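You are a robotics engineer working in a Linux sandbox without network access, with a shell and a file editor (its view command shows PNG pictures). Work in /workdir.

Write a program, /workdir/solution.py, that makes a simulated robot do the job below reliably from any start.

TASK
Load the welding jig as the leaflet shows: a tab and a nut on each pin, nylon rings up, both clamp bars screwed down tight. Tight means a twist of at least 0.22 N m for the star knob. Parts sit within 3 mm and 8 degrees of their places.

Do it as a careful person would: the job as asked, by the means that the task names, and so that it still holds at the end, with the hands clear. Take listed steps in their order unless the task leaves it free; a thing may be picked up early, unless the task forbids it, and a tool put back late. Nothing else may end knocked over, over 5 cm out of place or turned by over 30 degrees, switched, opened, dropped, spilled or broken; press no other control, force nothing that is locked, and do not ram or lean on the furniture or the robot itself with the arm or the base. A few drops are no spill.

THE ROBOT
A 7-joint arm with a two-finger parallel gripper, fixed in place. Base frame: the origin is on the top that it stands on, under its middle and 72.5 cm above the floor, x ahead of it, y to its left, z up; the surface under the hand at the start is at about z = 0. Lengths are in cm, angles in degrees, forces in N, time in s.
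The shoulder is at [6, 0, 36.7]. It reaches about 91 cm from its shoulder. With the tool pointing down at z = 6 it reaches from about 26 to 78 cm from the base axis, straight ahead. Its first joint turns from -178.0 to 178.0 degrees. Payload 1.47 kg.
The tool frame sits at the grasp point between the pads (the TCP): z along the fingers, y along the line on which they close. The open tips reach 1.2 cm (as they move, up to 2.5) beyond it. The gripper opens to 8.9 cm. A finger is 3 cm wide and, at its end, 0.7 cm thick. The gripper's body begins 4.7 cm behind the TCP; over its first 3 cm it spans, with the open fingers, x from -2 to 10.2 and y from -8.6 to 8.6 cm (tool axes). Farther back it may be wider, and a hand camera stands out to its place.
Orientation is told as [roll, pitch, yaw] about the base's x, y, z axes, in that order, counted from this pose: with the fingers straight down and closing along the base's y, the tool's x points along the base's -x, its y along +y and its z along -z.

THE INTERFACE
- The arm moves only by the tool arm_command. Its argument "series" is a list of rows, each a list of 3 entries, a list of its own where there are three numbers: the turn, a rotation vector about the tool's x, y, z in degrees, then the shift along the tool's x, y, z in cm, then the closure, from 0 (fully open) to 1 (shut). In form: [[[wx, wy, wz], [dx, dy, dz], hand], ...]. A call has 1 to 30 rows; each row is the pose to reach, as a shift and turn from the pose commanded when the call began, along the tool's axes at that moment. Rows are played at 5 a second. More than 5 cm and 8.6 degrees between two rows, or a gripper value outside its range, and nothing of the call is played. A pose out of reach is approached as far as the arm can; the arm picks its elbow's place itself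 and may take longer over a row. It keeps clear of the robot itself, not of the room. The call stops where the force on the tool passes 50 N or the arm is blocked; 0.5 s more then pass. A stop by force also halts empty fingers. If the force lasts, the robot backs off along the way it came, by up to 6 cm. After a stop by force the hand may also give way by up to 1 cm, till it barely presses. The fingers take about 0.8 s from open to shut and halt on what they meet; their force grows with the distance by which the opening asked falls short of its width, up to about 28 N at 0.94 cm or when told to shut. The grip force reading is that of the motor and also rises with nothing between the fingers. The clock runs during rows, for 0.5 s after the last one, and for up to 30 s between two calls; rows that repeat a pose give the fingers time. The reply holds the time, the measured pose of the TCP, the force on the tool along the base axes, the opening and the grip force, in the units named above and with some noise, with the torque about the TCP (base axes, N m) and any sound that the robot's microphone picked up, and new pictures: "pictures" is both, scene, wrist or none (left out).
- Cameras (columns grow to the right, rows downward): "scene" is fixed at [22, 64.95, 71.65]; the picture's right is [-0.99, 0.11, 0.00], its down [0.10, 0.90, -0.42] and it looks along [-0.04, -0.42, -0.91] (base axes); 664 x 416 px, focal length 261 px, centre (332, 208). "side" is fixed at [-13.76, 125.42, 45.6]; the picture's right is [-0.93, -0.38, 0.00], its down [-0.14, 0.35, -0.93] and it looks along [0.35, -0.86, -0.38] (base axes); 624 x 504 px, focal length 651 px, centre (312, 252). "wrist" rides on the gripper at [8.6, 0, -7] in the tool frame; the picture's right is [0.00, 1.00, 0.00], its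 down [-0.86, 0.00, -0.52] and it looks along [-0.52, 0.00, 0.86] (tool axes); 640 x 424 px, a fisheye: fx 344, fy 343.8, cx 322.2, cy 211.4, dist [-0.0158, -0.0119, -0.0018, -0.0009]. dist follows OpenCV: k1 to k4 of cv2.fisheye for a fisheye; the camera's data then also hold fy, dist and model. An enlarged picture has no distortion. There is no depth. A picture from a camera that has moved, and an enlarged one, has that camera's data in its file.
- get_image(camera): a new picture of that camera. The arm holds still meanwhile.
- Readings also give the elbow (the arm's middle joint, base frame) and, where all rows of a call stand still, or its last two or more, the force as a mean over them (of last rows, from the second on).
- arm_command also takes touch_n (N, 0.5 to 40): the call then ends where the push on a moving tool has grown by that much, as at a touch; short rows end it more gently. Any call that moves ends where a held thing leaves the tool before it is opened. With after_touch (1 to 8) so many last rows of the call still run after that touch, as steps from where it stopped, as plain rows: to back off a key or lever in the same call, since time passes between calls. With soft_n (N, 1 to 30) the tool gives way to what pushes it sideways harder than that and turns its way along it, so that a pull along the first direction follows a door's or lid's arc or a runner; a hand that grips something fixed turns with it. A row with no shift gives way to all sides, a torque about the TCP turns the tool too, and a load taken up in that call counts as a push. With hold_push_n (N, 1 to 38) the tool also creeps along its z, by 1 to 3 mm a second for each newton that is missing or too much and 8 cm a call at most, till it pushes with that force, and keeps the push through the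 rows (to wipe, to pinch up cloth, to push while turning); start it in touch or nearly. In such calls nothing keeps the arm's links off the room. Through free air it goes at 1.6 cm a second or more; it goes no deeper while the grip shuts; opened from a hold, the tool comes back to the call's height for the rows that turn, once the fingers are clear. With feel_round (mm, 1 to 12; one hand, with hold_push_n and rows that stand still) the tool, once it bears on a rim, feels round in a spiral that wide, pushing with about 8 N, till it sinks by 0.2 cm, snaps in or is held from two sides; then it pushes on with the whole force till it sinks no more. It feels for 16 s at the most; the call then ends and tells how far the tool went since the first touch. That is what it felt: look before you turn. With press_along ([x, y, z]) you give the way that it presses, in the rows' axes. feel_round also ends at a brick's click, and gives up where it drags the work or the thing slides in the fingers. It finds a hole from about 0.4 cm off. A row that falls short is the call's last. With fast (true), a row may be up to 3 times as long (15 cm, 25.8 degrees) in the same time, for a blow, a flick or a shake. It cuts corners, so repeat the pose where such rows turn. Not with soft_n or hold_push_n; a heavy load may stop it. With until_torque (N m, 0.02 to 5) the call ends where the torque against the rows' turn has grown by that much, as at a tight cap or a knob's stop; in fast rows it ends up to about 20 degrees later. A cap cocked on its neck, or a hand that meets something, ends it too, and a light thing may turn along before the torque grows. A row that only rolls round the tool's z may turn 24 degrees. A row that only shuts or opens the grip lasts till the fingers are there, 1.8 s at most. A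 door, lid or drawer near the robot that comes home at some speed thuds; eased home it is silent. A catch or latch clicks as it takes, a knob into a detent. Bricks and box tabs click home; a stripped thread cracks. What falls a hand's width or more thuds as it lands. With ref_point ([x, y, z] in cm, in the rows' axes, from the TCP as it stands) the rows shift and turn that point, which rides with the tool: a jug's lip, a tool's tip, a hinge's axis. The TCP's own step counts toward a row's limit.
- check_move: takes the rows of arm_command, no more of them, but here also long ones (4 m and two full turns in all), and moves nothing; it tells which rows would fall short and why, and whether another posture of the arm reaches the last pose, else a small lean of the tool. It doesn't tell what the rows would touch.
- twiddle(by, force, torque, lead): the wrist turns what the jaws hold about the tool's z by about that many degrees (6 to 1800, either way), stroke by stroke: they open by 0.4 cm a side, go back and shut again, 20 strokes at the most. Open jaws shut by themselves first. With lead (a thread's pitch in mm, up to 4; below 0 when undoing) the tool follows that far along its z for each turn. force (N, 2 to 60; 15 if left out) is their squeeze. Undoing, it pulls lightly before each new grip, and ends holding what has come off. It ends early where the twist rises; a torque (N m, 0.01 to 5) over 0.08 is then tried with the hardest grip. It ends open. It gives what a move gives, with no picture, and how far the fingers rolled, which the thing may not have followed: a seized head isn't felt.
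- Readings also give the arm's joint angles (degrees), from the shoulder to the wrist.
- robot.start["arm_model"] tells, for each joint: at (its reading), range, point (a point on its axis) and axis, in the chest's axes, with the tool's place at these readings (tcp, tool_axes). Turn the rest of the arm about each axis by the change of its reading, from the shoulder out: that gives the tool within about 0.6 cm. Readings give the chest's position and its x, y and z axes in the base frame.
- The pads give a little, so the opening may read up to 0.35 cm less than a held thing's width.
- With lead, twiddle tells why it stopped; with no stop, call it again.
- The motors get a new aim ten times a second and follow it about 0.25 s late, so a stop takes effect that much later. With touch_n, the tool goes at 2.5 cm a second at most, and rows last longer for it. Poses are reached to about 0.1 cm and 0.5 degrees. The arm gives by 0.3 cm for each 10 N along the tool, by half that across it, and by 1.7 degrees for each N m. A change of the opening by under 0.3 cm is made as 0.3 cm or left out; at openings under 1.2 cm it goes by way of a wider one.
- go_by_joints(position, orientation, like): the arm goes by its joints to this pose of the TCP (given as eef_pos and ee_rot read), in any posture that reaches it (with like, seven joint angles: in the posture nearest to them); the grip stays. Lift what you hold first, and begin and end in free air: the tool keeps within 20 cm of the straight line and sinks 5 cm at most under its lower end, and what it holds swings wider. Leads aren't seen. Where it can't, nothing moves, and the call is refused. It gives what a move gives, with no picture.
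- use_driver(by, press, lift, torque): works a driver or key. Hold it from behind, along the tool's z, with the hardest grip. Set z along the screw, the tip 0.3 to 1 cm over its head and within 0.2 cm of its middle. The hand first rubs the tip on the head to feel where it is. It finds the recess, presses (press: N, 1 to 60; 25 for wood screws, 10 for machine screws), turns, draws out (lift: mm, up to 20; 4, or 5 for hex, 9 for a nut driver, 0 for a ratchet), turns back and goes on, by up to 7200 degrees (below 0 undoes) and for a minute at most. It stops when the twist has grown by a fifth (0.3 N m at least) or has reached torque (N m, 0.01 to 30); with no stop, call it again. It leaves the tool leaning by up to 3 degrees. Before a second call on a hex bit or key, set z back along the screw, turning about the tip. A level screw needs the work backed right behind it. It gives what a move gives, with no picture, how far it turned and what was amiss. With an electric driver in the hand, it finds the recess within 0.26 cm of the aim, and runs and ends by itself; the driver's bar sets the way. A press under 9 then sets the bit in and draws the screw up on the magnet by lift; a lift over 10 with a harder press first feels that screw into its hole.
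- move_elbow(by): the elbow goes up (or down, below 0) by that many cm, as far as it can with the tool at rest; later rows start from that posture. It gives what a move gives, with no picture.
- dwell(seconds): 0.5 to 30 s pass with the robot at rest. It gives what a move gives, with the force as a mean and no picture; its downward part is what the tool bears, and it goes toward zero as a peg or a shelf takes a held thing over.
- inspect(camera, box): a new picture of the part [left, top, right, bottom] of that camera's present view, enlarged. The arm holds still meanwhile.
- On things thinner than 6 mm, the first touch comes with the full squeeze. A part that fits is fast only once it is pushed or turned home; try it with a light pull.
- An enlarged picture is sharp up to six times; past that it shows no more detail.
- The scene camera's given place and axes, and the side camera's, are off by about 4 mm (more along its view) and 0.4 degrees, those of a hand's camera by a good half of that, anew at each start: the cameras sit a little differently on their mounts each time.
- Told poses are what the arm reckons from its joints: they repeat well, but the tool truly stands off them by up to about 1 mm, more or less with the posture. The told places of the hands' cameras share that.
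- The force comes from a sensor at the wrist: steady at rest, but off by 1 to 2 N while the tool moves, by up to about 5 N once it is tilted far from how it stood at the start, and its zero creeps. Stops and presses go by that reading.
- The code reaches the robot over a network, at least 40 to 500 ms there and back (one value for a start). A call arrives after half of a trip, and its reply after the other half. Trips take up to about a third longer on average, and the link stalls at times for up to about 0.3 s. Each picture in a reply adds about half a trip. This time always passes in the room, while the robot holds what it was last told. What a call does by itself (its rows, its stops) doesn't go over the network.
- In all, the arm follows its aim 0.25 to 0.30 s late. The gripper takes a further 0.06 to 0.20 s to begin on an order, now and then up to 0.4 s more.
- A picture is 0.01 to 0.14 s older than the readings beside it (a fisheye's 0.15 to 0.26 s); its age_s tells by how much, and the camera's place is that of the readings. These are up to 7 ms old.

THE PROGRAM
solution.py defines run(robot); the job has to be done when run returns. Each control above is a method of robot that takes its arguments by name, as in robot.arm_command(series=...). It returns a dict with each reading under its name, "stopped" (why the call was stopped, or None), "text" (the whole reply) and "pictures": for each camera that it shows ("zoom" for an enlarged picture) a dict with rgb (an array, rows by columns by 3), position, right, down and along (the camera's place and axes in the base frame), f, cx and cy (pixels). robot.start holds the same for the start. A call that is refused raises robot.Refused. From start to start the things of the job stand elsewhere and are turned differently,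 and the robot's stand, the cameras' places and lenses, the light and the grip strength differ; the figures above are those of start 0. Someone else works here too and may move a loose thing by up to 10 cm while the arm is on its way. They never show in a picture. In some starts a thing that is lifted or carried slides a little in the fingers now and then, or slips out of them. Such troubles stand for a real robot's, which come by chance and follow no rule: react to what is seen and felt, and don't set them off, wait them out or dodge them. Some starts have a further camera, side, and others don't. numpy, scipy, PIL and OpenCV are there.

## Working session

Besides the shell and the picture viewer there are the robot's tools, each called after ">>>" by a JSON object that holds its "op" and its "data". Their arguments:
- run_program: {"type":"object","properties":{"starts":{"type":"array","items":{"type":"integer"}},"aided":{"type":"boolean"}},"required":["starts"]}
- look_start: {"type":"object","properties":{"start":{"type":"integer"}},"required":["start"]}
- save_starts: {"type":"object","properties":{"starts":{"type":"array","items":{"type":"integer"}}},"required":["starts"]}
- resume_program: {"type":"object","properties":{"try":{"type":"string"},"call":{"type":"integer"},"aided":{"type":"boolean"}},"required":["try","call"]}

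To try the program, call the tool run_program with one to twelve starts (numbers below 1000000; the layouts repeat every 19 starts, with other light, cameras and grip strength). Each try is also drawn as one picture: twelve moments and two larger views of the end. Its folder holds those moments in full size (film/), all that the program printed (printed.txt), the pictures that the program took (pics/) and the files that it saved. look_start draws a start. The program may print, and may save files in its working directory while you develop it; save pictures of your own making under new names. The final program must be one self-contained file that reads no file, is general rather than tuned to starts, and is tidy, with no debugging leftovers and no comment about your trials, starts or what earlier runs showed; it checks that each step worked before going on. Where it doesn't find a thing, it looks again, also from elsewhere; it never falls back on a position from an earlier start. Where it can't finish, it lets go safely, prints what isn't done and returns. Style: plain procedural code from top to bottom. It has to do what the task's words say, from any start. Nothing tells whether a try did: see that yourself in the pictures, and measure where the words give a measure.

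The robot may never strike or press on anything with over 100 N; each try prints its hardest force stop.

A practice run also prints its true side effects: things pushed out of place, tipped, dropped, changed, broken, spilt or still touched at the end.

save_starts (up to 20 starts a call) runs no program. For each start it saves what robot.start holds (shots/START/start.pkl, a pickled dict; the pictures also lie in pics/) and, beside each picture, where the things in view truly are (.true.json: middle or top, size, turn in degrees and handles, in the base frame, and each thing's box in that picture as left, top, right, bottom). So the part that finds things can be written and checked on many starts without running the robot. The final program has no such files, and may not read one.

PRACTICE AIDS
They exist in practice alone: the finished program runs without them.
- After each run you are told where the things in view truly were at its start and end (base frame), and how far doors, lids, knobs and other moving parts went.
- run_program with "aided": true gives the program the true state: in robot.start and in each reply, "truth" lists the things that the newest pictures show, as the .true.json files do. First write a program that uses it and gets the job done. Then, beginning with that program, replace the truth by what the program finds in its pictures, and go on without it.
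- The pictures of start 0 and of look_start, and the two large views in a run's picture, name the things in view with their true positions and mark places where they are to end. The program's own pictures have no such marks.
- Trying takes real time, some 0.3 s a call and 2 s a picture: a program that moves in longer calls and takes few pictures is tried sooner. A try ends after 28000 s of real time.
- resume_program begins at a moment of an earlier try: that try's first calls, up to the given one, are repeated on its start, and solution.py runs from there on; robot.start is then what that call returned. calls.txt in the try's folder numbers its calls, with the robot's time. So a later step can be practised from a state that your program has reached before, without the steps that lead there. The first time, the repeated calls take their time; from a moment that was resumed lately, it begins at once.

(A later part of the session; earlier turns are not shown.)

```bash
cd /workdir && cat src/10_head* src/15_const* src/20_geom* src/30_shapes* src/40_fit*
```

```text
"""Load the welding jig: four tabs, four nuts, two clamp bars, two star knobs.

Lengths are in cm and angles in degrees. A pose is a 4 x 4 matrix in the base
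frame. Things are found in pictures of the hand camera, and are located by
fitting the edges of their shapes.
"""
import functools
import itertools

import cv2
import numpy as np
from scipy import ndimage
from scipy.spatial.transform import Rotation

# The jig, in its own frame: x along the row of pins, y toward the fence, z up from the bench.
PINS = (-12.5, -4.5, 4.5, 12.5)
STUDS = (-8.5, 8.5)
STUD_Y, STUD_RADIUS, STUD_TOP = 2.05, 0.385, 5.9
PIN_RADIUS, PIN_TOP = 0.385, 5.0
PAD, PAD_TOP = (1.38, 2.87), 2.8
PLATE, PLATE_TOP = (16.9, -5.45, 5.9), 1.6
FENCE, FENCE_TOP = (15.0, 3.0, 4.17), 3.7
SCREW = (0.48, 1.73)

LEAFLET_SLOPE = 60.0
CARTON_TOP = 10.0
RISER_TOP, BOARD_TOP = 2.0, 0.9
SYMMETRY = {"tab": 180, "nut": 60, "bar": 180, "knob": 60}
HALF_SIZE = {"tab": (2.9, 2.0, 0.3), "nut": (0.95, 0.82, 0.6), "bar": (5.5, 0.9, 0.7), "knob": (1.8, 1.8, 1.35)}
NEEDED = {"tab": 4, "bar": 2, "knob": 2, "nut": 4}
SEAT_HEIGHT = {"tab": 3.1, "nut": 4.0, "bar": 4.1, "knob": 6.85}
FENCE_GAP = {"tab": 0.06, "nut": 0, "bar": 0.02, "knob": 0}
KNOB_TRAVEL, THREAD_PITCH_MM, TIGHTENING_TORQUE = 0.7, 1.25, 0.4
GRASP_HEIGHT = {"tab": 0, "nut": 0, "bar": 0, "knob": 0.8}
DEPTHS = {"tab": (0.6, 0.18), "nut": (0.45, 0.2), "bar": (0.25, -0.12), "knob": (1.0, 0.5)}
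LEANS = {"tab": ((0, 15, -15, 30, -30, 50, -50), (0, 15, -15, 30, -30, 50, -50, 70, -70, 90)),
         "bar": ((0, 8, -8, 16, -16, 25, -25), (0, 30, 60, 90, 120, 150))}
TILTS = (0, 10, -10, 20, -20, 30, -28, -35, -40, 40, 50, 58)
SKEWS = {"tab": (0,), "nut": (0, 15, -15), "bar": (0, 15, -15, 28, -28), "knob": (0,)}
ROLLS = {"tab": (0,), "nut": (0, 8, -8), "bar": (0, 12, -12, 20, -20), "knob": (0, 12, -12, 20, -20)}
OFFSETS = {"tab": (0, 0.8, -0.8, 1.5, -1.5, 2.4, -2.4), "nut": (0, 0.7, -0.7), "bar": (0, 1, -1, 2.5, -2.5, 4, -4), "knob": (0,)}
SET_DOWN_TURNS = [(tilt, 0) for tilt in range(-40, 61, 2)] + [(0, 45), (0, -45)]
REGRASP_COST, HOPELESS_COST = 35, 600
GOOD_FIT, FAIR_FIT = 0.5, 0.4
LIFT = 4.0
FISHEYE_RIM = 335
SAFE_HEIGHT = 33.0

# The robot.
SHOULDER = np.array([6.0, 0.0, 36.7])
WRIST_LENGTH = 24.7
FOREARM_RADIUS = 6.5
EASY_FOLD = 166
JOINT_RESERVE = np.array([6, 3, 5, 0.5, 8, 5, 12])
TOOL_DOWN = np.diag([-1.0, 1.0, -1.0])
FULL_OPENING = 8.92
TRAVEL_MARGIN = 1.0


# ---------------------------------------------------------------- geometry

def pose(position=(0, 0, 0), turn=(0, 0, 0)):
    """Pose from a position and a rotation vector."""
    T = np.eye(4)
    T[:3, :3] = Rotation.from_rotvec(np.array(turn, float), degrees=True).as_matrix()
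    T[:3, 3] = position
    return T


def flat(x, y, z=0.0, yaw=0.0):
    return pose((x, y, z), (0, 0, yaw))


def inverse(T):
    return np.linalg.inv(T)


def apply(T, points):
    return np.asarray(points, float) @ T[:3, :3].T + T[:3, 3]


def turn_of(T):
    return Rotation.from_matrix(T[:3, :3]).as_rotvec(degrees=True)


def bearing(vector):
    return np.degrees(np.arctan2(vector[1], vector[0]))


def heading(angle):
    return np.array([np.cos(np.radians(angle)), np.sin(np.radians(angle)), 0.0])


def wrap(angle):
    return (angle + 180) % 360 - 180


def norm(vector):
    return np.linalg.norm(vector, axis=-1)


def unit(vector):
    return vector / (norm(vector)[..., None] + 1e-12)


def raised(T, height):
    return flat(0, 0, height) @ T


def lean_of(T):
    """Angle between the z axis of a pose and the vertical."""
    return np.degrees(np.arccos(np.clip(T[2, 2], -1, 1)))


def hand_pose(position, azimuth, tilt=0.0, roll=0.0):
    """Fingers down with the camera toward azimuth; a tilt swings the tips toward the camera's side, a roll across."""
    return flat(*position, azimuth) @ pose(turn=(180 + roll, 0, 0)) @ pose(turn=(0, tilt, 0))


# ---------------------------------------------------------------- cameras

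def make_view(picture):
    """A picture with its camera: pose T (x right, y down, z along) and lens."""
    T = np.eye(4)
    axes = np.column_stack([picture["right"], picture["down"], picture["along"]])
    T[:3, :3] = Rotation.from_matrix(axes).as_matrix()
    T[:3, 3] = picture["position"]
    return {"rgb": picture["rgb"], "T": T, "told": T, "blocks": [],
            "f": np.array([picture["f"], picture.get("fy", picture["f"])]),
            "centre": np.array([picture["cx"], picture["cy"]]) - 0.5,
            "dist": picture["dist"] if picture.get("model") == "fisheye" else None}


def project(view, points):
    local = (np.asarray(points, float) - view["T"][:3, 3]) @ view["T"][:3, :3]
    xy, z = local[..., :2], local[..., 2:]
    if view["dist"] is None:
        return view["centre"] + view["f"] * xy / np.maximum(z, 1e-3)
    radius = norm(xy)[..., None] + 1e-9
    angle = np.minimum(np.arctan2(radius, z), 1.35)
    angle = angle * (1 + sum(k * angle ** (2 * i + 2) for i, k in enumerate(view["dist"])))
    return view["centre"] + view["f"] * xy * angle / radius


def in_picture(view, pixels, margin=3):
    height, width = view["rgb"].shape[:2]
    inside = ((pixels >= margin) & (pixels <= np.array([width, height]) - 1 - margin)).all(-1)
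    if view["dist"] is not None:
        inside &= norm(pixels - view["centre"]) < FISHEYE_RIM
    return inside


def sample(image, pixels):
    """Values of an image at an array of pixel positions."""
    rows = np.asarray(pixels, np.float32).reshape(-1, 2)
    padded = np.resize(rows, (-(-len(rows) // 512), 512, 2))
    values = cv2.remap(image, padded, None, cv2.INTER_LINEAR, borderMode=cv2.BORDER_REPLICATE)
    return values.reshape(-1, *image.shape[2:])[:len(rows)].reshape(*pixels.shape[:-1], *image.shape[2:])


def pixels_per_cm(view, point):
    return view["f"][0] / norm(point - view["T"][:3, 3])


# ---------------------------------------------------------------- shapes
# A shape holds edge points with their tangents, upright round rods (x, y, radius,
# bottom, top), whose outline depends on the view, and convex solids that hide things.

def polygon(radius, corners, x=0.0, y=0.0):
    angles = np.radians(np.arange(corners) * 360 / corners)
    return np.column_stack([x + radius * np.cos(angles), y + radius * np.sin(angles)])


def rectangle(x0, x1, y0, y1):
    return np.array([(x0, y0), (x1, y0), (x1, y1), (x0, y1)], float)


def hull_of(points):
    """The convex outline round points, seen from above."""
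    return cv2.convexHull(np.array(points, np.float32)[:, :2].copy())[:, 0].astype(float)


def solid(outline, bottom, top):
    """Planes (normal, offset) of an upright convex prism."""
    along = unit(np.roll(outline, -1, 0) - outline)
    normals = np.column_stack([along[:, 1], -along[:, 0]])
    walls = np.column_stack([normals, np.zeros(len(outline)), (normals * outline).sum(1)])
    return np.vstack([walls, (0, 0, 1, top), (0, 0, -1, -bottom)])


def moved_solid(T, planes):
    normals = planes[:, :3] @ T[:3, :3].T
    return np.column_stack([normals, planes[:, 3] + normals @ T[:3, 3]])


def line(start, end, step):
    start, end = np.array(start, float), np.array(end, float)
    count = max(1, round(norm(end - start) / step))
    points = start + (np.arange(count)[:, None] + 0.5) / count * (end - start)
    return np.hstack([points, np.tile(unit(end - start), (count, 1))])


def loop(outline, z, step):
    return np.vstack([line((*a, z), (*b, z), step) for a, b in zip(outline, np.roll(outline, -1, 0))])


def circle(radius, z, count, x=0.0, y=0.0):
    return loop(polygon(radius / np.cos(np.pi / count), count, x, y), z, np.inf)


def prism_edges(outline, bottom, top, step):
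    uprights = [line((*corner, bottom), (*corner, top), step) for corner in outline]
    return np.vstack([loop(outline, bottom, step), loop(outline, top, step)] + uprights)


def make_shape(edges, solids, rods=()):
    return {"edges": np.vstack(edges), "solids": list(solids), "rods": list(rods)}


def jig_shape():
    plate = rectangle(-PLATE[0], PLATE[0], PLATE[1], PLATE[2])
    fence = rectangle(-FENCE[0], FENCE[0], FENCE[1], FENCE[2])
    edges = [loop(plate, PLATE_TOP, 0.5), line((-FENCE[0], FENCE[2], FENCE_TOP), (FENCE[0], FENCE[2], FENCE_TOP), 1.0)]
    solids = [solid(plate, 0, PLATE_TOP), solid(fence, PLATE_TOP, FENCE_TOP)]
    rods = []
    for x in (1 - PLATE[0], PLATE[0] - 1):
        edges += [circle(SCREW[0], SCREW[1], 12, x, y) for y in (PLATE[1] + 1, PLATE[2] - 1)]
    for x in PINS:
        pad = rectangle(x - PAD[0], x + PAD[0], -PAD[1], PAD[1])
        edges.append(prism_edges(pad, PLATE_TOP, PAD_TOP, 0.35))
        solids += [solid(pad, PLATE_TOP, PAD_TOP), solid(polygon(PIN_RADIUS, 8, x), PAD_TOP, PIN_TOP)]
        rods.append((x, 0, PIN_RADIUS, PAD_TOP + 0.8, PIN_TOP - 0.5))
    for x in STUDS:
        solids.append(solid(polygon(STUD_RADIUS, 8, x, STUD_Y), PLATE_TOP, STUD_TOP))
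        rods.append((x, STUD_Y, STUD_RADIUS, PLATE_TOP + 0.3, STUD_TOP - 0.3))
    return make_shape(edges, solids, rods)


def jig_outline():
    """All edges of the jig, closely spaced, also those that are too faint to fit."""
    boxes = [(rectangle(-PLATE[0], PLATE[0], PLATE[1], PLATE[2]), 0, PLATE_TOP),
             (rectangle(-FENCE[0], FENCE[0], FENCE[1], FENCE[2]), PLATE_TOP, FENCE_TOP)]
    boxes += [(rectangle(x - PAD[0], x + PAD[0], -PAD[1], PAD[1]), PLATE_TOP, PAD_TOP) for x in PINS]
    tips = [circle(PIN_RADIUS, PIN_TOP - 0.2, 16, x) for x in PINS] + [circle(STUD_RADIUS, STUD_TOP, 16, x, STUD_Y) for x in STUDS]
    return make_shape([JIG["edges"]] + tips + [prism_edges(*box, 0.1) for box in boxes], JIG["solids"], JIG["rods"])


def tab_shape():
    outline = rectangle(-2.9, 2.9, -2.0, 2.0)
    edges = [prism_edges(outline, -0.3, 0.3, 0.2), circle(0.6, 0.3, 24), circle(0.6, -0.3, 24)]
    return make_shape(edges, [solid(outline, -0.3, 0.3)])


def nut_shape():
    """Corners along x, the nylon ring on top."""
    hexagon = polygon(0.95, 6)
    edges = [prism_edges(hexagon, -0.51, 0.085, 0.12), circle(0.745, 0.6, 36), circle(0.575, 0.6, 36),
             circle(0.445, 0.52, 16), circle(0.45, -0.6, 24)]
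    solids = [solid(hexagon, -0.51, 0.085), solid(polygon(0.745, 18), 0, 0.52)]
    return make_shape(edges, solids, [(0, 0, 0.745, 0.35, 0.6)])


def bar_shape():
    outline = rectangle(-5.5, 5.5, -0.9, 0.9)
    edges = [prism_edges(outline, -0.7, 0.7, 0.2), circle(0.47, 0.7, 28), circle(0.47, -0.7, 28)]
    return make_shape(edges, [solid(outline, -0.7, 0.7)])


def knob_shape():
    """A star with six lobes on a round hub."""
    star = polygon(1, 72) * (1.66 + 0.14 * np.cos(np.radians(np.arange(72) * 30))[:, None])
    edges = [loop(star, 0.28, np.inf), loop(0.98 * star, 1.315, np.inf), circle(0.885, -1.335, 24)]
    solids = [solid(polygon(1.8, 6), 0.28, 1.315), solid(polygon(0.885, 12), -1.35, 0.3)]
    return make_shape(edges, solids, [(0, 0, 0.885, -1.35, 0.28)])


def leaflet_shape():
    """The sloping sheet with its printed frames; the origin is the middle of its foot."""
    lines = [(-21, 0, 21, 0), (-21, 30.4, 21, 30.4), (-21, 0, -21, 30.4), (21, 0, 21, 30.4),
             (-20, 0.9, 20, 0.9), (-20, 14.1, 20, 14.1), (-20, 27.3, 20, 27.3), (-10.1, 1, -10.1, 27),
             (0, 14, 0, 27), (10.1, 14, 10.1, 27), (5.05, 1, 5.05, 14), (-20.2, 1, -20.2, 27), (20.2, 1, 20.2, 27)]
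    up = np.array([0, np.cos(np.radians(LEAFLET_SLOPE)), np.sin(np.radians(LEAFLET_SLOPE))])
    edges = [line((x0, 0, 0) + h0 * up, (x1, 0, 0) + h1 * up, 1.0) for x0, h0, x1, h1 in lines]
    return make_shape(edges, [np.vstack([solid(rectangle(-21, 21, 0, 19.5), 0, 26.5), (0, -up[2], up[1], 0)])])


def finger_reach(width):
    """How far the fingertips stand beyond the TCP at this opening."""
    return -3.0 + np.sqrt(5.5 ** 2 - (width / 2 - 0.9) ** 2)


def finger_solids(tool, width):
    """The fingers and their links, drawn generously, as things that hide the view."""
    tip, inner = finger_reach(width), width / 2 - 0.02
    pieces = [(1.7, inner, inner + 0.9, tip - 5.5, tip + 0.2), (1.5, inner + 0.3, inner + 1.6, tip - 5.5, tip - 1.0),
              (1.8, inner + 0.1, inner + 3.0, tip - 7.0, tip - 3.4), (1.4, inner + 0.1, inner + 6.0, tip - 9.0, tip - 4.6)]
    return [moved_solid(tool, solid(rectangle(-half, half, *sorted((side * near, side * far))), back, front))
            for half, near, far, back, front in pieces for side in (-1, 1)]


def hidden(points, eye, solids, slack=0.04):
    """Which points lie behind one of the solids, seen from the eye."""
    rays = eye - points
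    result = np.zeros(len(points), bool)
    for planes in solids:
        rate = rays @ planes[:, :3].T + 1e-12
        meet = (planes[:, 3] - slack - points @ planes[:, :3].T) / rate
        result |= np.where(rate < 0, meet, 0).max(1).clip(0) < np.where(rate > 0, meet, 1).min(1).clip(None, 1)
    return result


JIG = jig_shape()
JIG_OUTLINE = jig_outline()
LEAFLET = leaflet_shape()
SHAPES = {"tab": tab_shape(), "nut": nut_shape(), "bar": bar_shape(), "knob": knob_shape()}
RESTS = {"tab": [pose((0, 0, 0.3))],
         "nut": [pose((0, 0, 0.6)), pose((0, 0, 0.6), (180, 0, 0)), pose((0, 0, 0.82), (90, 0, 0))],
         "bar": [pose((0, 0, 0.7)), pose((0, 0, 0.9), (90, 0, 0))],
         "knob": [pose((0, 0, 1.35)), pose((0, 0, 1.35), (180, 0, 0)), pose((0, 0, 1.43), (60, 0, 0))]}


# ---------------------------------------------------------------- fitting shapes to pictures

def seen_edges(view, shape, T):
    """The edge points (with tangents, in the shape's frame) that the view should show."""
    eye = apply(inverse(T), view["T"][:3, 3])
    edges = [shape["edges"]]
    for x, y, radius, bottom, top in shape["rods"]:
        toward = eye[:2] - (x, y)
        spread = np.degrees(np.arccos(min(1.0, radius / (norm(toward) + 1e-9))))
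        for side in (-spread, spread):
            foot = (x, y) + radius * heading(bearing(toward) + side)[:2]
            edges.append(line((*foot, bottom), (*foot, top), 0.2))
    edges = np.vstack(edges)
    edges = edges[~hidden(edges[:, :3], eye, shape["solids"])]
    points = apply(T, edges[:, :3])
    return edges[in_picture(view, project(view, points)) & ~hidden(points, view["T"][:3, 3], view["blocks"])]


def outline_in(view, edges, T):
    """Pixel positions and pixel normals of edge points."""
    pixels = project(view, apply(T, edges[:, :3]))
    along = unit(project(view, apply(T, edges[:, :3] + 0.01 * edges[:, 3:])) - pixels)
    return pixels, np.column_stack([-along[:, 1], along[:, 0]])


def edge_field(view, blur=0.0):
    """Per pixel, how clear an edge is there (0 to 1), as a vector at twice the angle of its normal."""
    if "gradient" not in view:
        image = cv2.GaussianBlur(np.sqrt(view["rgb"].astype(np.float32) + 6), (0, 0), 1.2)
        gx, gy = cv2.Sobel(image, -1, 1, 0) / 8, cv2.Sobel(image, -1, 0, 1) / 8
        view["gradient"] = np.dstack([(gx * gx - gy * gy).sum(2), 2 * (gx * gy).sum(2)])
        power = (gx * gx + gy * gy).sum(2)
        grain = np.median(power[view.get("valid", ...)])
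        view["field"] = view["gradient"] / (power + max(6 * grain, 0.003))[..., None]
    return cv2.GaussianBlur(view["field"], (0, 0), blur) if blur else view["field"]


def doubled(normals):
    return np.stack([normals[..., 0] ** 2 - normals[..., 1] ** 2, 2 * normals[..., 0] * normals[..., 1]], -1)


def match_edges(view, shape, T, reach):
    """For each visible edge point: the picture's edge within reach pixels across it, and how clear it is."""
    edges = seen_edges(view, shape, T)
    if len(edges) < 8:
        return edges[:0], np.zeros((0, 2)), np.zeros((0, 2)), np.zeros(0)
    pixels, normals = outline_in(view, edges, T)
    steps = np.arange(-np.ceil(reach) - 1, np.ceil(reach) + 2)
    across = pixels[:, None] + steps[:, None] * normals[:, None]
    clear = (sample(edge_field(view), across) * doubled(normals)[:, None]).sum(2)
    power = np.sqrt((sample(view["gradient"], across) * doubled(normals)[:, None]).sum(2).clip(0))
    peak = (power[:, 1:-1] >= power[:, :-2]) & (power[:, 1:-1] > power[:, 2:])
    worth = peak * clear[:, 1:-1] * power[:, 1:-1] ** 0.3 * np.exp(-(steps[1:-1] / reach) ** 2)
    row, best = np.arange(len(edges)), worth.argmax(1) + 1
    before, at, after = power[row, best - 1], power[row, best], power[row, best + 1]
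    offset = steps[best] + np.clip(0.5 * (before - after) / (before - 2 * at + after - 1e-9), -0.5, 0.5)
    return edges, pixels + offset[:, None] * normals, normals, clear[row, best].clip(0) * (worth.max(1) > 0)


def solve(misses, weights, values, spread, scale):
    """Robust least squares of misses(values), with values held near zero by their spread."""
    free = np.flatnonzero(spread)
    base = misses(values)
    slope = np.column_stack([(misses(values + 1e-3 * np.eye(len(values))[i]) - base) / 1e-3 for i in free])
    stiffness = 1 / np.asarray(spread, float)[free] ** 2
    step = np.zeros(len(free))
    for _ in range(5):
        trust = weights / (1 + ((base + slope @ step) / scale) ** 2) ** 2 / 4
        step = np.linalg.solve(slope.T @ (trust[:, None] * slope) + np.diag(stiffness),
                               -slope.T @ (trust * base) - stiffness * values[free])
    values = values.copy()
    values[free] += step
    return values


def nudged(T, values, axes):
    """The pose shifted along and turned about the given axes, at its own origin."""
    result = pose(turn=axes @ values[3:]) @ T
    result[:3, 3] = T[:3, 3] + axes @ values[:3]
    return result


def edge_misses(matches, T):
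    """By how many pixels each matched edge point of a shape at this pose misses its edge in the picture."""
    return np.concatenate([((project(view, apply(T, edges[:, :3])) - found) * normals).sum(1)
                           for view, edges, found, normals, _ in matches])


def fit(views, shape, start, spread, reach, axes=np.eye(3)):
    """Refine a pose that is right to about reach cm. Returns it with the share of edges that agree."""
    scale = np.mean([pixels_per_cm(view, start[:3, 3]) for view in views])
    values = np.zeros(6)
    for share in (1, 0.7, 0.5, 0.35, 0.25, 0.15, 0.1):
        pixels = max(3.0, share * reach * scale)
        matches = [(view, *match_edges(view, shape, nudged(start, values, axes), pixels)) for view in views]
        clear = np.concatenate([match[4] for match in matches])
        if not len(clear):
            return start, 0.0
        values = solve(lambda v: edge_misses(matches, nudged(start, v, axes)), clear, values, spread, 0.7 * pixels)
    T = nudged(start, values, axes)
    close = np.exp(-(edge_misses(matches, T) / max(1.5, 0.05 * scale)) ** 2)
    return T, float((clear * close).sum() / max(len(clear), 40 * len(views)))


def search(view, shape, starts, shifts, blur, keep=3):
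    """The best few of the poses that come from shifting each start by each shift (blur in cm)."""
    field = edge_field(view, max(1.0, blur * pixels_per_cm(view, starts[0][:3, 3])))
    ranked = []
    for T in starts:
        edges = seen_edges(view, shape, T)
        if len(edges) < 8:
            continue
        edges = edges[::-(-len(edges) // 150)]
        normals = outline_in(view, edges, T)[1]
        pixels = project(view, apply(T, edges[:, :3]) + shifts[:, None])
        score = ((sample(field, pixels) * doubled(normals)).sum(2) * in_picture(view, pixels)).mean(1)
        ranked.append((score.max(), pose(shifts[score.argmax()]) @ T))
    return [T for _, T in sorted(ranked, key=lambda entry: -entry[0])[:keep]]


def grid(first, second, extent, step):
    """Shifts on a square grid spanned by two directions."""
    ticks = np.arange(-round(extent / step), round(extent / step) + 1) * step
    return (ticks[:, None, None] * np.asarray(first) + ticks[:, None] * np.asarray(second)).reshape(-1, 3)
```

```bash
cd /workdir && cat src/50_find* src/60_arm* src/70_move*
```

```text
# ---------------------------------------------------------------- finding things

def plan_view(view, centre, extent, cell, z):
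    """The picture redrawn from above on the level z: colours, where they are valid, and the points."""
    ticks = np.arange(-extent, extent + cell / 2, cell)
    points = np.stack(np.broadcast_arrays(centre[0] + ticks, centre[1] + ticks[:, None], z), -1)
    pixels = project(view, points)
    ahead = (points - view["T"][:3, 3]) @ view["T"][:3, 2] > 0
    return sample(view["rgb"].astype(np.float32), pixels) + 4, in_picture(view, pixels) & ahead, points


def warmth_of(colour):
    return (colour[..., 0] - colour[..., 2]) / colour.sum(-1)


def is_red(colour):
    return colour @ (1, -2, 1) > 0.09 * colour.sum(-1)


def spot_jig(view):
    """Rough pose of the jig from its four copper pads on a grey plate, and how clear that pattern is."""
    cell = 0.5
    colour, valid, points = plan_view(view, (25, 0), 70, cell, PAD_TOP)
    warmth = cv2.blur(warmth_of(colour), (3, 3))
    on_pad, between = np.where(valid, warmth, -1), np.where(valid, warmth, 1)
    best = (-1, None)
    for yaw in range(0, 180, 3):
        def shifted(image, x, y):
            return np.roll(image, -np.round(apply(flat(0, 0, 0, yaw), (x, y, 0))[1::-1] / cell).astype(int), (0, 1))

        pads = [np.maximum(shifted(on_pad, x, -1.5), shifted(on_pad, x, 1.5)) for x in PINS]
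        middles = sum(shifted(on_pad, x, y) for x in PINS for y in (-2, 2)) / 8
        gaps = [shifted(between, x, 0) for x in (-15.5, -8.5, -1, 1, 8.5, 15.5)]
        score = 0.7 * np.min(pads, 0) + 0.3 * middles - np.max(gaps, 0)
        if score.max() > best[0]:
            best = (score.max(), flat(*points.reshape(-1, 3)[score.argmax(), :2], 0, yaw))
    return best


def response(field, offsets, tangents):
    """How well edge points at these pixel offsets, with these tangents, agree with an edge field at each pixel."""
    spots = np.round(offsets).astype(int)
    half = np.abs(spots).max()
    kernel = np.zeros((2 * half + 1, 2 * half + 1, 2), np.float32)
    np.add.at(kernel, (spots[:, 1] + half, spots[:, 0] + half), -doubled(tangents) / len(spots))
    return sum(cv2.filter2D(field[..., i], -1, kernel[..., i], borderType=cv2.BORDER_CONSTANT) for i in (0, 1))


def yaw_span(kind, rest):
    """The turn after which a part that lies in this way looks the same again."""
    return SYMMETRY[kind] if SYMMETRY[kind] == 180 or abs(rest[2, 2]) > 0.9 else 360


def likely_places(view, kind, rest, centre, extent):
    """Poses at which the outline of a part, lying in this way, stands out in the picture: (score, pose)."""
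    shape, cell, top = SHAPES[kind], 0.15, rest[2, 3] + 0.8 * HALF_SIZE[kind][2]
    colour, valid, points = plan_view(view, centre, extent, cell, top)
    field = edge_field({"rgb": colour, "valid": valid}, 1.0) * valid[..., None]
    starts = [flat(0, 0, 0, yaw) @ rest for yaw in np.arange(0, yaw_span(kind, rest), min(15, 22 / HALF_SIZE[kind][0]))]
    best, choice = np.zeros(valid.shape, np.float32), np.zeros(valid.shape, int)
    for index, T in enumerate(starts):
        edges = shape["edges"][~hidden(shape["edges"][:, :3], apply(inverse(T), (0, 0, 300)), shape["solids"])]
        edges = edges[norm(edges[:, 3:] @ T[:2, :3].T) > 0.7]
        score = response(field, apply(T, edges[:, :3])[:, :2] / cell, unit(edges[:, 3:] @ T[:2, :3].T))
        choice[score > best] = index
        best = np.maximum(best, score)
    peaks = np.argwhere((best == ndimage.maximum_filter(best, int(2.4 * HALF_SIZE[kind][1] / cell))) & (best > 0.25))
    return [(best[i, j], flat(*points[i, j, :2]) @ starts[choice[i, j]]) for i, j in peaks]


def attitudes(kind, any_lean):
    """Turns in which a part may lie: on a level surface, or also leaning on something."""
    if not any_lean:
        leans = [pose(turn=turn_of(rest)) for rest in RESTS[kind]]
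    elif SYMMETRY[kind] == 60:
        leans = [pose(turn=(lean, 0, 0)) @ flat(0, 0, 0, spin) for lean in range(0, 181, 20) for spin in (0, 20, 40)]
    else:
        pitches, rolls = LEANS[kind]
        leans = [pose(turn=(0, pitch, 0)) @ pose(turn=(roll, 0, 0)) for pitch in pitches for roll in rolls]
    step = min(20, 24 / HALF_SIZE[kind][0])
    return [flat(0, 0, 0, yaw) @ lean for lean in leans for yaw in np.arange(0, yaw_span(kind, lean), step)]


def likely_poses(views, kind, centre, extent, any_lean):
    """The poses near the centre at which a part's edges stand out in all the views together, the best first."""
    shape, level, fine = SHAPES[kind], 2.5, 0.05
    cell = 0.15 if kind == "nut" else 0.25
    span = extent + 6
    places = box_points(centre[0] + np.array([-extent, extent]), centre[1] + np.array([-extent, extent]), (0, 0), cell)
    places = (places + np.arange(0.3, 7.5, 2 * cell)[:, None, None] * (0, 0, 1)).reshape(-1, 3)

    def on_level(view, points):
        eye = view["T"][:3, 3]
        return (eye[:2] + (points - eye)[:, :2] * (eye[2] - level) / (eye[2] - points[:, 2:]) - centre[:2] + span) / cell

    fields, spots = [], []
    for view in views:
        colour, valid, points = plan_view(view, centre, span, fine, level)
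        field = edge_field({"rgb": colour, "valid": valid}) * (valid * sample(view["novelty"], project(view, points)))[..., None]
        every = round(cell / fine)
        fields.append(cv2.GaussianBlur(field.astype(np.float32), (0, 0), 0.7 * every)[::every, ::every])
        spots.append(np.resize(on_level(view, places), (-(-len(places) // 512), 512, 2)).astype(np.float32))
    ranked = []
    for turn in attitudes(kind, any_lean):
        T, score = pose((*centre[:2], level)) @ turn, 0
        for view, field, where in zip(views, fields, spots):
            edges = shape["edges"][~hidden(shape["edges"][:, :3], apply(inverse(T), view["T"][:3, 3]), shape["solids"])]
            at = on_level(view, apply(T, edges[:, :3]))
            along = unit(on_level(view, apply(T, edges[:, :3] + 0.01 * edges[:, 3:])) - at)
            score = score + cv2.remap(response(field, at - span / cell, along), where, None, cv2.INTER_LINEAR)
        score = score.ravel()[:len(places)]
        ranked.append((score.max(), pose(places[score.argmax()]) @ turn))
    chosen = []
    for _, T in sorted(ranked, key=lambda entry: -entry[0])[:200]:
        if len(chosen) < 16 and sum(is_near(T, other, 1, 180) for other in chosen) < 8:
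            chosen.append(T)
    return chosen


def has_colour_of(view, kind, T):
    """Bars are red, knobs are black, tabs and nuts are grey."""
    x, y, z = 0.6 * np.array(HALF_SIZE[kind])
    colour = np.median(sample(view["rgb"], project(view, apply(T, box_points((-x, x), (-y, y), (z, z), 0.4)))), 0) + 4.0
    if kind == "bar" or is_red(colour):
        return kind == "bar" and is_red(colour)
    if kind == "knob":
        return colour.sum() < 0.55 * np.percentile(view["rgb"][::8, ::8].sum(2), 75)
    return kind == "nut" or warmth_of(colour) < 0.23


def fit_part(view, kind, guesses, extent):
    """The best fit of a resting part within extent of the guessed poses, and its quality."""
    step = max(0.06, extent / 12)
    likely = search(view, SHAPES[kind], guesses, grid((1, 0, 0), (0, 1, 0), extent, step), step, keep=4)
    fits = [fit([view], SHAPES[kind], T, [0.5, 0.5, 0, 0, 0, 8], 2.5 * step) for T in likely]
    return max(fits, key=lambda entry: entry[1], default=(guesses[0], 0.0))


def fit_leaflet(view, jig):
    """The pose of the leaflet that stands behind the jig, and the quality of the fit."""
    starts = [jig @ flat(0, 22, 0, yaw) for yaw in np.arange(-30, 31, 2)]
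    likely = search(view, LEAFLET, starts, grid(jig[:3, 0], jig[:3, 1], 13, 0.5), 0.35, keep=4)
    return max((fit([view], LEAFLET, T, [1, 1, 0.2, 0, 0, 3], 0.7) for T in likely), key=lambda entry: entry[1])


def find_cartons(views, jig, tabs):
    """Solids round the large brown patches of the bench, other than the board under the tabs."""
    cell, brown = 0.5, False
    for view in views:
        colour, valid, points = plan_view(view, jig[:3, 3], 70, cell, 0)
        warmth = cv2.blur(warmth_of(colour), (3, 3))
        bench = np.median(warmth[valid & (norm(points - view["T"][:3, 3]) < view["T"][2, 3] + 8)])
        brown = brown | ndimage.binary_opening(valid & (warmth > bench + 0.08) & ~is_red(colour), np.ones((3, 3)))
    for T in tabs:
        brown &= norm((points - T[:3, 3])[..., :2]) > 7
    brown &= (np.abs(apply(inverse(jig), points)[..., :2]) > (PLATE[0] + 2, PLATE[2] + 2)).any(-1)
    labels, count = ndimage.label(ndimage.binary_closing(brown, np.ones((7, 7))))
    patches = [points[labels == label] for label in range(1, count + 1)]
    return [solid(hull_of(patch), 0, CARTON_TOP) for patch in patches if len(patch) * cell ** 2 > 90]


# ---------------------------------------------------------------- reach and clearance

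def arm_pose(model, joints):
    """Tool pose at these joint angles, with a point on each joint's axis and the axes."""
    turns = Rotation.from_rotvec(model["axis"] * (joints - model["at"])[:, None], degrees=True).as_matrix()
    T, points, axes = np.eye(4), [], []
    for turn, point, axis in zip(turns, model["point"], model["axis"]):
        points.append(T[:3, :3] @ point + T[:3, 3])
        axes.append(T[:3, :3] @ axis)
        step = np.eye(4)
        step[:3, :3], step[:3, 3] = turn, point - turn @ point
        T = T @ step
    return T @ model["tool"], np.array(points), np.array(axes)


def read_arm_model(start):
    told, chest = start["arm_model"], np.array(start["chest position"])
    tool = pose(np.array(told["tcp"]) + chest)
    tool[:3, :3] = Rotation.from_matrix(np.array(told["tool_axes"]).T).as_matrix()
    return {"at": np.array(told["at"]), "range": np.array(told["range"]), "tool": tool,
            "point": np.array(told["point"]) + chest, "axis": unit(np.array(told["axis"]))}


def twist_of(tool):
    """Where the camera points, counted from straight away from the first joint."""
    wrist = apply(tool, (0, 0, -WRIST_LENGTH))
    return wrap(bearing(tool[:3, 1]) + 90 - bearing(wrist - SHOULDER))


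def posture(job, tool):
    """Joint angles with the elbow straight up that reach the pose with some reserve, or None."""
    model = job["model"]
    joints = np.array([bearing(apply(tool, (0, 0, -WRIST_LENGTH)) - SHOULDER), 25, 0, 120, 0, 35, -twist_of(tool)])
    used = [0, 1, 3, 4, 5, 6]
    for _ in range(30):
        now, points, axes = arm_pose(model, joints)
        miss = np.r_[tool[:3, 3] - now[:3, 3], 20 * np.radians(turn_of(tool @ inverse(now)))]
        if norm(miss) < 0.15:
            inside = (joints > model["range"][:, 0] + JOINT_RESERVE) & (joints < model["range"][:, 1] - JOINT_RESERVE)
            return joints if inside.all() else None
        slope = np.hstack([np.cross(axes, now[:3, 3] - points), 20 * axes])[used].T
        step = np.degrees(np.linalg.solve(slope.T @ slope + 2 * np.eye(6), slope.T @ miss))
        joints[used] += step * min(1, 25 / np.abs(step).max())
    return None


def strain(job, tool):
    """A cost for poses so near the robot that the elbow folds fully, where the arm moves less truly."""
    joints = posture(job, tool)
    return 100 if joints is None else 3 * max(0, joints[3] - EASY_FOLD)


def box_points(xs, ys, zs, step):
    ticks = [np.linspace(low, high, int(np.ceil(abs(high - low) / step)) + 1) for low, high in (xs, ys, zs)]
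    return np.stack(np.meshgrid(*ticks), -1).reshape(-1, 3)


@functools.lru_cache(maxsize=64)
def hand_points(width):
    """Points that fill the fingers, the gripper and its camera, in the tool frame."""
    tip, inner = finger_reach(width), width / 2
    finger = np.vstack([box_points((-1.5, 1.5), (inner, inner + 0.7), (tip - 2.2, tip), 0.75),
                        box_points((-1.2, 1.2), (inner + 1.35, inner + 1.35), (tip - 3.7, tip - 1.3), 0.8),
                        box_points((-1.6, 1.6), (inner, inner + 1.9), (tip - 5.2, tip - 3.8), 1.6),
                        box_points((-1, 1), (inner + 3, max(6.3, inner + 4.2)), (tip - 7.5, tip - 5.8), 2)])
    return np.vstack([finger, finger * (1, -1, 1), box_points((-2.2, 2.2), (-6, 6), (-8, -4.7), 3),
                      box_points((-3.8, 3.8), (-5.5, 5.5), (-17, -11), 4), box_points((-5.6, -5.6), (-2, 2), (-13, -8), 3),
                      box_points((7.4, 10.6), (-2.2, 2.2), (-11, -6.3), 2.4), box_points((-4, 4), (-4, 4), (-29, -21), 4)])


def obstacle(planes, margin, own=False):
    return {"planes": planes, "margin": margin, "own": own}


def robot_body():
    """The robot's own foot, slab, column and mast."""
    pieces = [(polygon(12, 12), 0, 7, 0.4), (rectangle(-14.5, 14, -14, 21), 7, 10, 0.5),
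              (polygon(7, 12, 6, 0), 10, 44, 1.0), (polygon(6, 8, -8, 15), 10, 130, 2.0)]
    return [obstacle(solid(outline, bottom, top), margin, own=True) for outline, bottom, top, margin in pieces]


def clearance(points, obstacles):
    """Least distance of the points from the obstacles, beyond the margin that each needs."""
    least = np.inf
    middle = points.mean(0)
    radius = norm(points - middle).max()
    for thing in obstacles:
        planes = thing["planes"]
        if (planes[:, :3] @ middle - planes[:, 3]).max() - radius - thing["margin"] < least:
            least = min(least, (points @ planes[:, :3].T - planes[:, 3]).max(1).min() - thing["margin"])
    return least


def surroundings(job, without=None):
    """Everything that the hand has to keep clear of."""
    things = job["fixed"] + [obstacle(np.array([(0, 0, 1.0, 0)]), 0.05)]
    if job["jig"] is not None:
        things = things + [obstacle(moved_solid(job["jig"], planes), 0.05) for planes in JIG["solids"]]
    for part in job["parts"]:
        if part is not without and part is not job["held"]:
            things = things + [obstacle(planes, 0.05 if part["seated"] else 0.25) for planes in solids_of(part)]
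    return things


def solids_of(part):
    return [moved_solid(part["T"], planes) for planes in SHAPES[part["kind"]]["solids"]]


def part_points(kind, T):
    return apply(T, SHAPES[kind]["edges"][::3, :3])


def room_at(job, tool, widths, obstacles):
    """Clearance of the hand and the forearm at this pose; far below zero where the arm can't get there."""
    room = min(clearance(apply(tool, hand_points(round(width, 1))), obstacles) for width in widths)
    if room < 0:
        return room
    joints = posture(job, tool)
    if joints is None:
        return -10.0
    points = arm_pose(job["model"], joints)[1]
    forearm = np.linspace(points[3], points[5], 8)
    return min(room, clearance(forearm, [thing for thing in obstacles if not thing["own"]]) - FOREARM_RADIUS)


# ---------------------------------------------------------------- moving the arm

def take_reading(job, reply, planned=None):
    """Note a reply. The commanded pose is the planned one, or where the tool is if it fell short of that."""
    tool = pose(reply["eef_pos"])
    tool[:3, :3] = Rotation.from_euler("xyz", reply["ee_rot"], degrees=True).as_matrix() @ TOOL_DOWN
    job.update(reply=reply, tool=tool, width=reply["width"], commanded=tool)
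    if planned is not None and not reply["stopped"] and is_near(planned, tool, 0.35, 1.5):
        job["commanded"] = between(planned, tool, 0.25)
    return reply


def is_near(first, second, distance, angle):
    return norm(first[:3, 3] - second[:3, 3]) <= distance and norm(turn_of(inverse(first) @ second)) <= angle


def between(first, second, share):
    step = inverse(first) @ second
    return first @ pose(share * step[:3, 3], share * turn_of(step))


def stepped(start, waypoints, stride):
    """Poses through the waypoints, at most a stride and 8 degrees apart."""
    poses = []
    for goal in waypoints:
        step = inverse(start) @ goal
        count = int(max(1, np.ceil(norm(step[:3, 3]) / stride), np.ceil(norm(turn_of(step)) / 8)))
        poses += [between(start, goal, (i + 1) / count) for i in range(count)]
        start = goal
    return poses


def rows_for(start, poses, opening):
    """Rows for the arm; a turn is counted on past half a circle."""
    rows, turn = [], np.zeros(3)
    for T in poses:
        step = inverse(start) @ T
        short = turn_of(step)
        turn = min((short, short - 360 * unit(short)), key=lambda option: norm(option - turn))
        rows.append([turn.tolist(), step[:3, 3].tolist(), float(np.clip(1 - opening / FULL_OPENING, 0, 1))])
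    return rows


def follow(job, waypoints, stride=4.5, **options):
    """Move through the waypoints. True if the tool got to the last one without a stop."""
    poses = stepped(job["commanded"], waypoints, stride)
    if "touch_n" not in options:
        poses.append(poses[-1])
    while poses:
        start = job["commanded"]
        count = next((i for i, T in enumerate(poses[:30]) if not is_near(start, T, np.inf, 160)), min(30, len(poses)))
        reply = job["robot"].arm_command(series=rows_for(start, poses[:count], job["opening"]), **options)
        take_reading(job, reply, poses[count - 1])
        if reply["stopped"] or not is_near(poses[count - 1], job["tool"], 0.8, 3):
            return False
        poses = poses[count:] and stepped(job["commanded"], poses[count:], stride + 0.3)
    return True


def home_in(job, tool, heights):
    """Come down on a pose in stages, each time making up for what the arm missed. Returns the last sideways miss."""
    for height in heights:
        follow(job, [raised(tool, height)], 0.5)
        job["commanded"] = job["tool"]
    return norm((job["tool"] - tool)[:2, 3])


def set_opening(job, opening):
    """Open or shut the fingers with the arm at rest."""
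    job["opening"] = opening
    here = job["commanded"]
    take_reading(job, job["robot"].arm_command(series=rows_for(here, [here] * 3, opening)), here)


def opinion(job, waypoints):
    """What the robot says about following the waypoints from where it is."""
    poses = waypoints[:-1][::-(-len(waypoints) // 28)] + waypoints[-1:]
    try:
        return job["robot"].check_move(series=rows_for(job["commanded"], poses, job["opening"]))["text"]
    except job["robot"].Refused:
        return "would fall short"


def in_reach(job, waypoints):
    return "fall short" not in opinion(job, waypoints)


def attainable(job, tool):
    """Close to its own body, only the robot can tell whether any posture reaches a pose."""
    return norm((tool[:3, 3] - SHOULDER)[:2]) > 32 or "no clear posture" not in opinion(job, [tool])


def route(start, goal, height, bow):
    """Up to the height, across (straight, or bowed round the first joint) and down to the goal."""
    def described(tool):
        azimuth = bearing(tool[:3, 1]) + 90
        outward = bearing(apply(tool, (0, 0, -WRIST_LENGTH)) - SHOULDER)
        slant = turn_of(inverse(hand_pose((0, 0, 0), azimuth)) @ tool)
        return np.r_[tool[:2, 3], bearing(tool[:3, 3] - SHOULDER), norm((tool[:3, 3] - SHOULDER)[:2]),
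                     outward + twist_of(tool), max(height, tool[2, 3]), slant]

    first, last = described(start), described(goal)
    count = int(np.ceil(max(norm(last[:2] - first[:2]) / 3.5, abs(last[4] - first[4]) / 7.5, norm(last[6:] - first[6:]) / 7.5, 1)))
    across = []
    for now in np.linspace(first, last, count + 1):
        xy = (1 - bow) * now[:2] + bow * (SHOULDER + now[3] * heading(now[2]))[:2]
        across.append(hand_pose((*xy, now[5]), now[4]) @ pose(turn=now[6:]))
    return stepped(start, across[:1], 3)[:-1], across, stepped(across[-1], [goal], 3)


def route_room(job, up, across, down, obstacles):
    other = hand_points(round(job["opening"], 1)) if job["held"] is None else part_points(job["held"]["kind"], job["grip"])
    points = np.vstack([hand_points(round(job["width"], 1)), other])
    rooms = [clearance(apply(T, points), obstacles) for T in up + down + across[:1] + across[-1:]]
    return min(rooms + [clearance(apply(T, points), obstacles) - TRAVEL_MARGIN for T in across[1:-1]])


def travel(job, goal):
    """Take the lowest clear route to the goal. True if the tool got there."""
    obstacles = surroundings(job)
    start = job["commanded"]
    if is_near(start, goal, 1.0, 8):
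        return follow(job, [goal])
    lowest = min(start[2, 3], goal[2, 3])
    for attempt in range(2):
        for height in [lowest] + [h for h in (7, 9, 11, 13, 16, 20, 26, 34) if h > lowest]:
            for bow in (0, 1, -0.7):
                up, across, down = route(job["commanded"], goal, height, bow)
                if route_room(job, up, across, down, obstacles) >= 0 and in_reach(job, up + across + down):
                    return follow(job, up + across[:1] + across + across[-1:] + down, 4.5 if job["held"] is None else 2.5)
        if attempt or not straighten_arm(job):
            break
    return False


def straighten_arm(job):
    """Go high above everything, and there bring the elbow back upright. True if that worked."""
    outward = np.clip(bearing(job["tool"][:3, 3] - SHOULDER), -100, 100)
    goal = hand_pose((*(SHOULDER + 42 * heading(outward))[:2], SAFE_HEIGHT + 3), outward)
    follow(job, sum(route(job["commanded"], goal, goal[2, 3], 1), []))
    if job["tool"][2, 3] < SAFE_HEIGHT:
        return False
    angles = Rotation.from_matrix(goal[:3, :3] @ TOOL_DOWN).as_euler("xyz", degrees=True)
    try:
        reply = job["robot"].go_by_joints(position=goal[:3, 3].tolist(), orientation=angles.tolist(),
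                                          like=posture(job, goal).tolist())
    except job["robot"].Refused:
        return False
    return not take_reading(job, reply, goal)["stopped"]


def photograph(job, point=None, radius=None):
    """A picture from the hand camera; given a point and a radius, that part enlarged."""
    robot = job["robot"]
    if point is None:
        picture = robot.get_image(camera="wrist")["pictures"]["wrist"]
    else:
        lens = dict(job["lens"], T=job["tool"] @ job["mount"])
        height, width = lens["rgb"].shape[:2]
        half = int(np.clip(radius * pixels_per_cm(lens, point), 50, height / 2))
        x, y = np.clip(project(lens, point), half, (width - half, height - half)).astype(int).tolist()
        picture = robot.inspect(camera="wrist", box=[x - half, y - half, x + half, y + half])["pictures"]["zoom"]
    view = make_view(picture)
    view["T"] = view["told"] @ job["mount error"]
    view["blocks"] = finger_solids(job["tool"], job["width"])
    return view


def with_blocks(job, view, without=None):
    """The view, told about all known things that may hide a part."""
    edge_field(view)
    return dict(view, blocks=view["blocks"] + [thing["planes"] for thing in surroundings(job, without)])


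def look_at(job, target, distance, lowest=0.0, twists=(0, 35, -35, 70, -70, 110, -110, 150, -150), slanted=False):
    """Put the camera at this distance from the target, looking down on it (straight or slanted) as reach and room allow."""
    obstacles = surroundings(job)
    outward = bearing(target - SHOULDER)
    for tilt, twist in itertools.product((3, 45, -9, 21, 57, 67) if slanted else (21, 33, 45, 3, 57, -9, 67), twists):
        tool = hand_pose((0, 0, 0), outward + twist, tilt)
        sight = tool[:3, :3] @ job["mount"][:3, :3] @ unit(np.array([0, -0.15, 1]))
        tool[:3, 3] = target - distance * sight - apply(tool, job["mount"][:3, 3])
        tool[2, 3] = max(tool[2, 3], lowest)
        if room_at(job, tool, [job["opening"]], obstacles) > TRAVEL_MARGIN and travel(job, tool):
            return True
    return False
```

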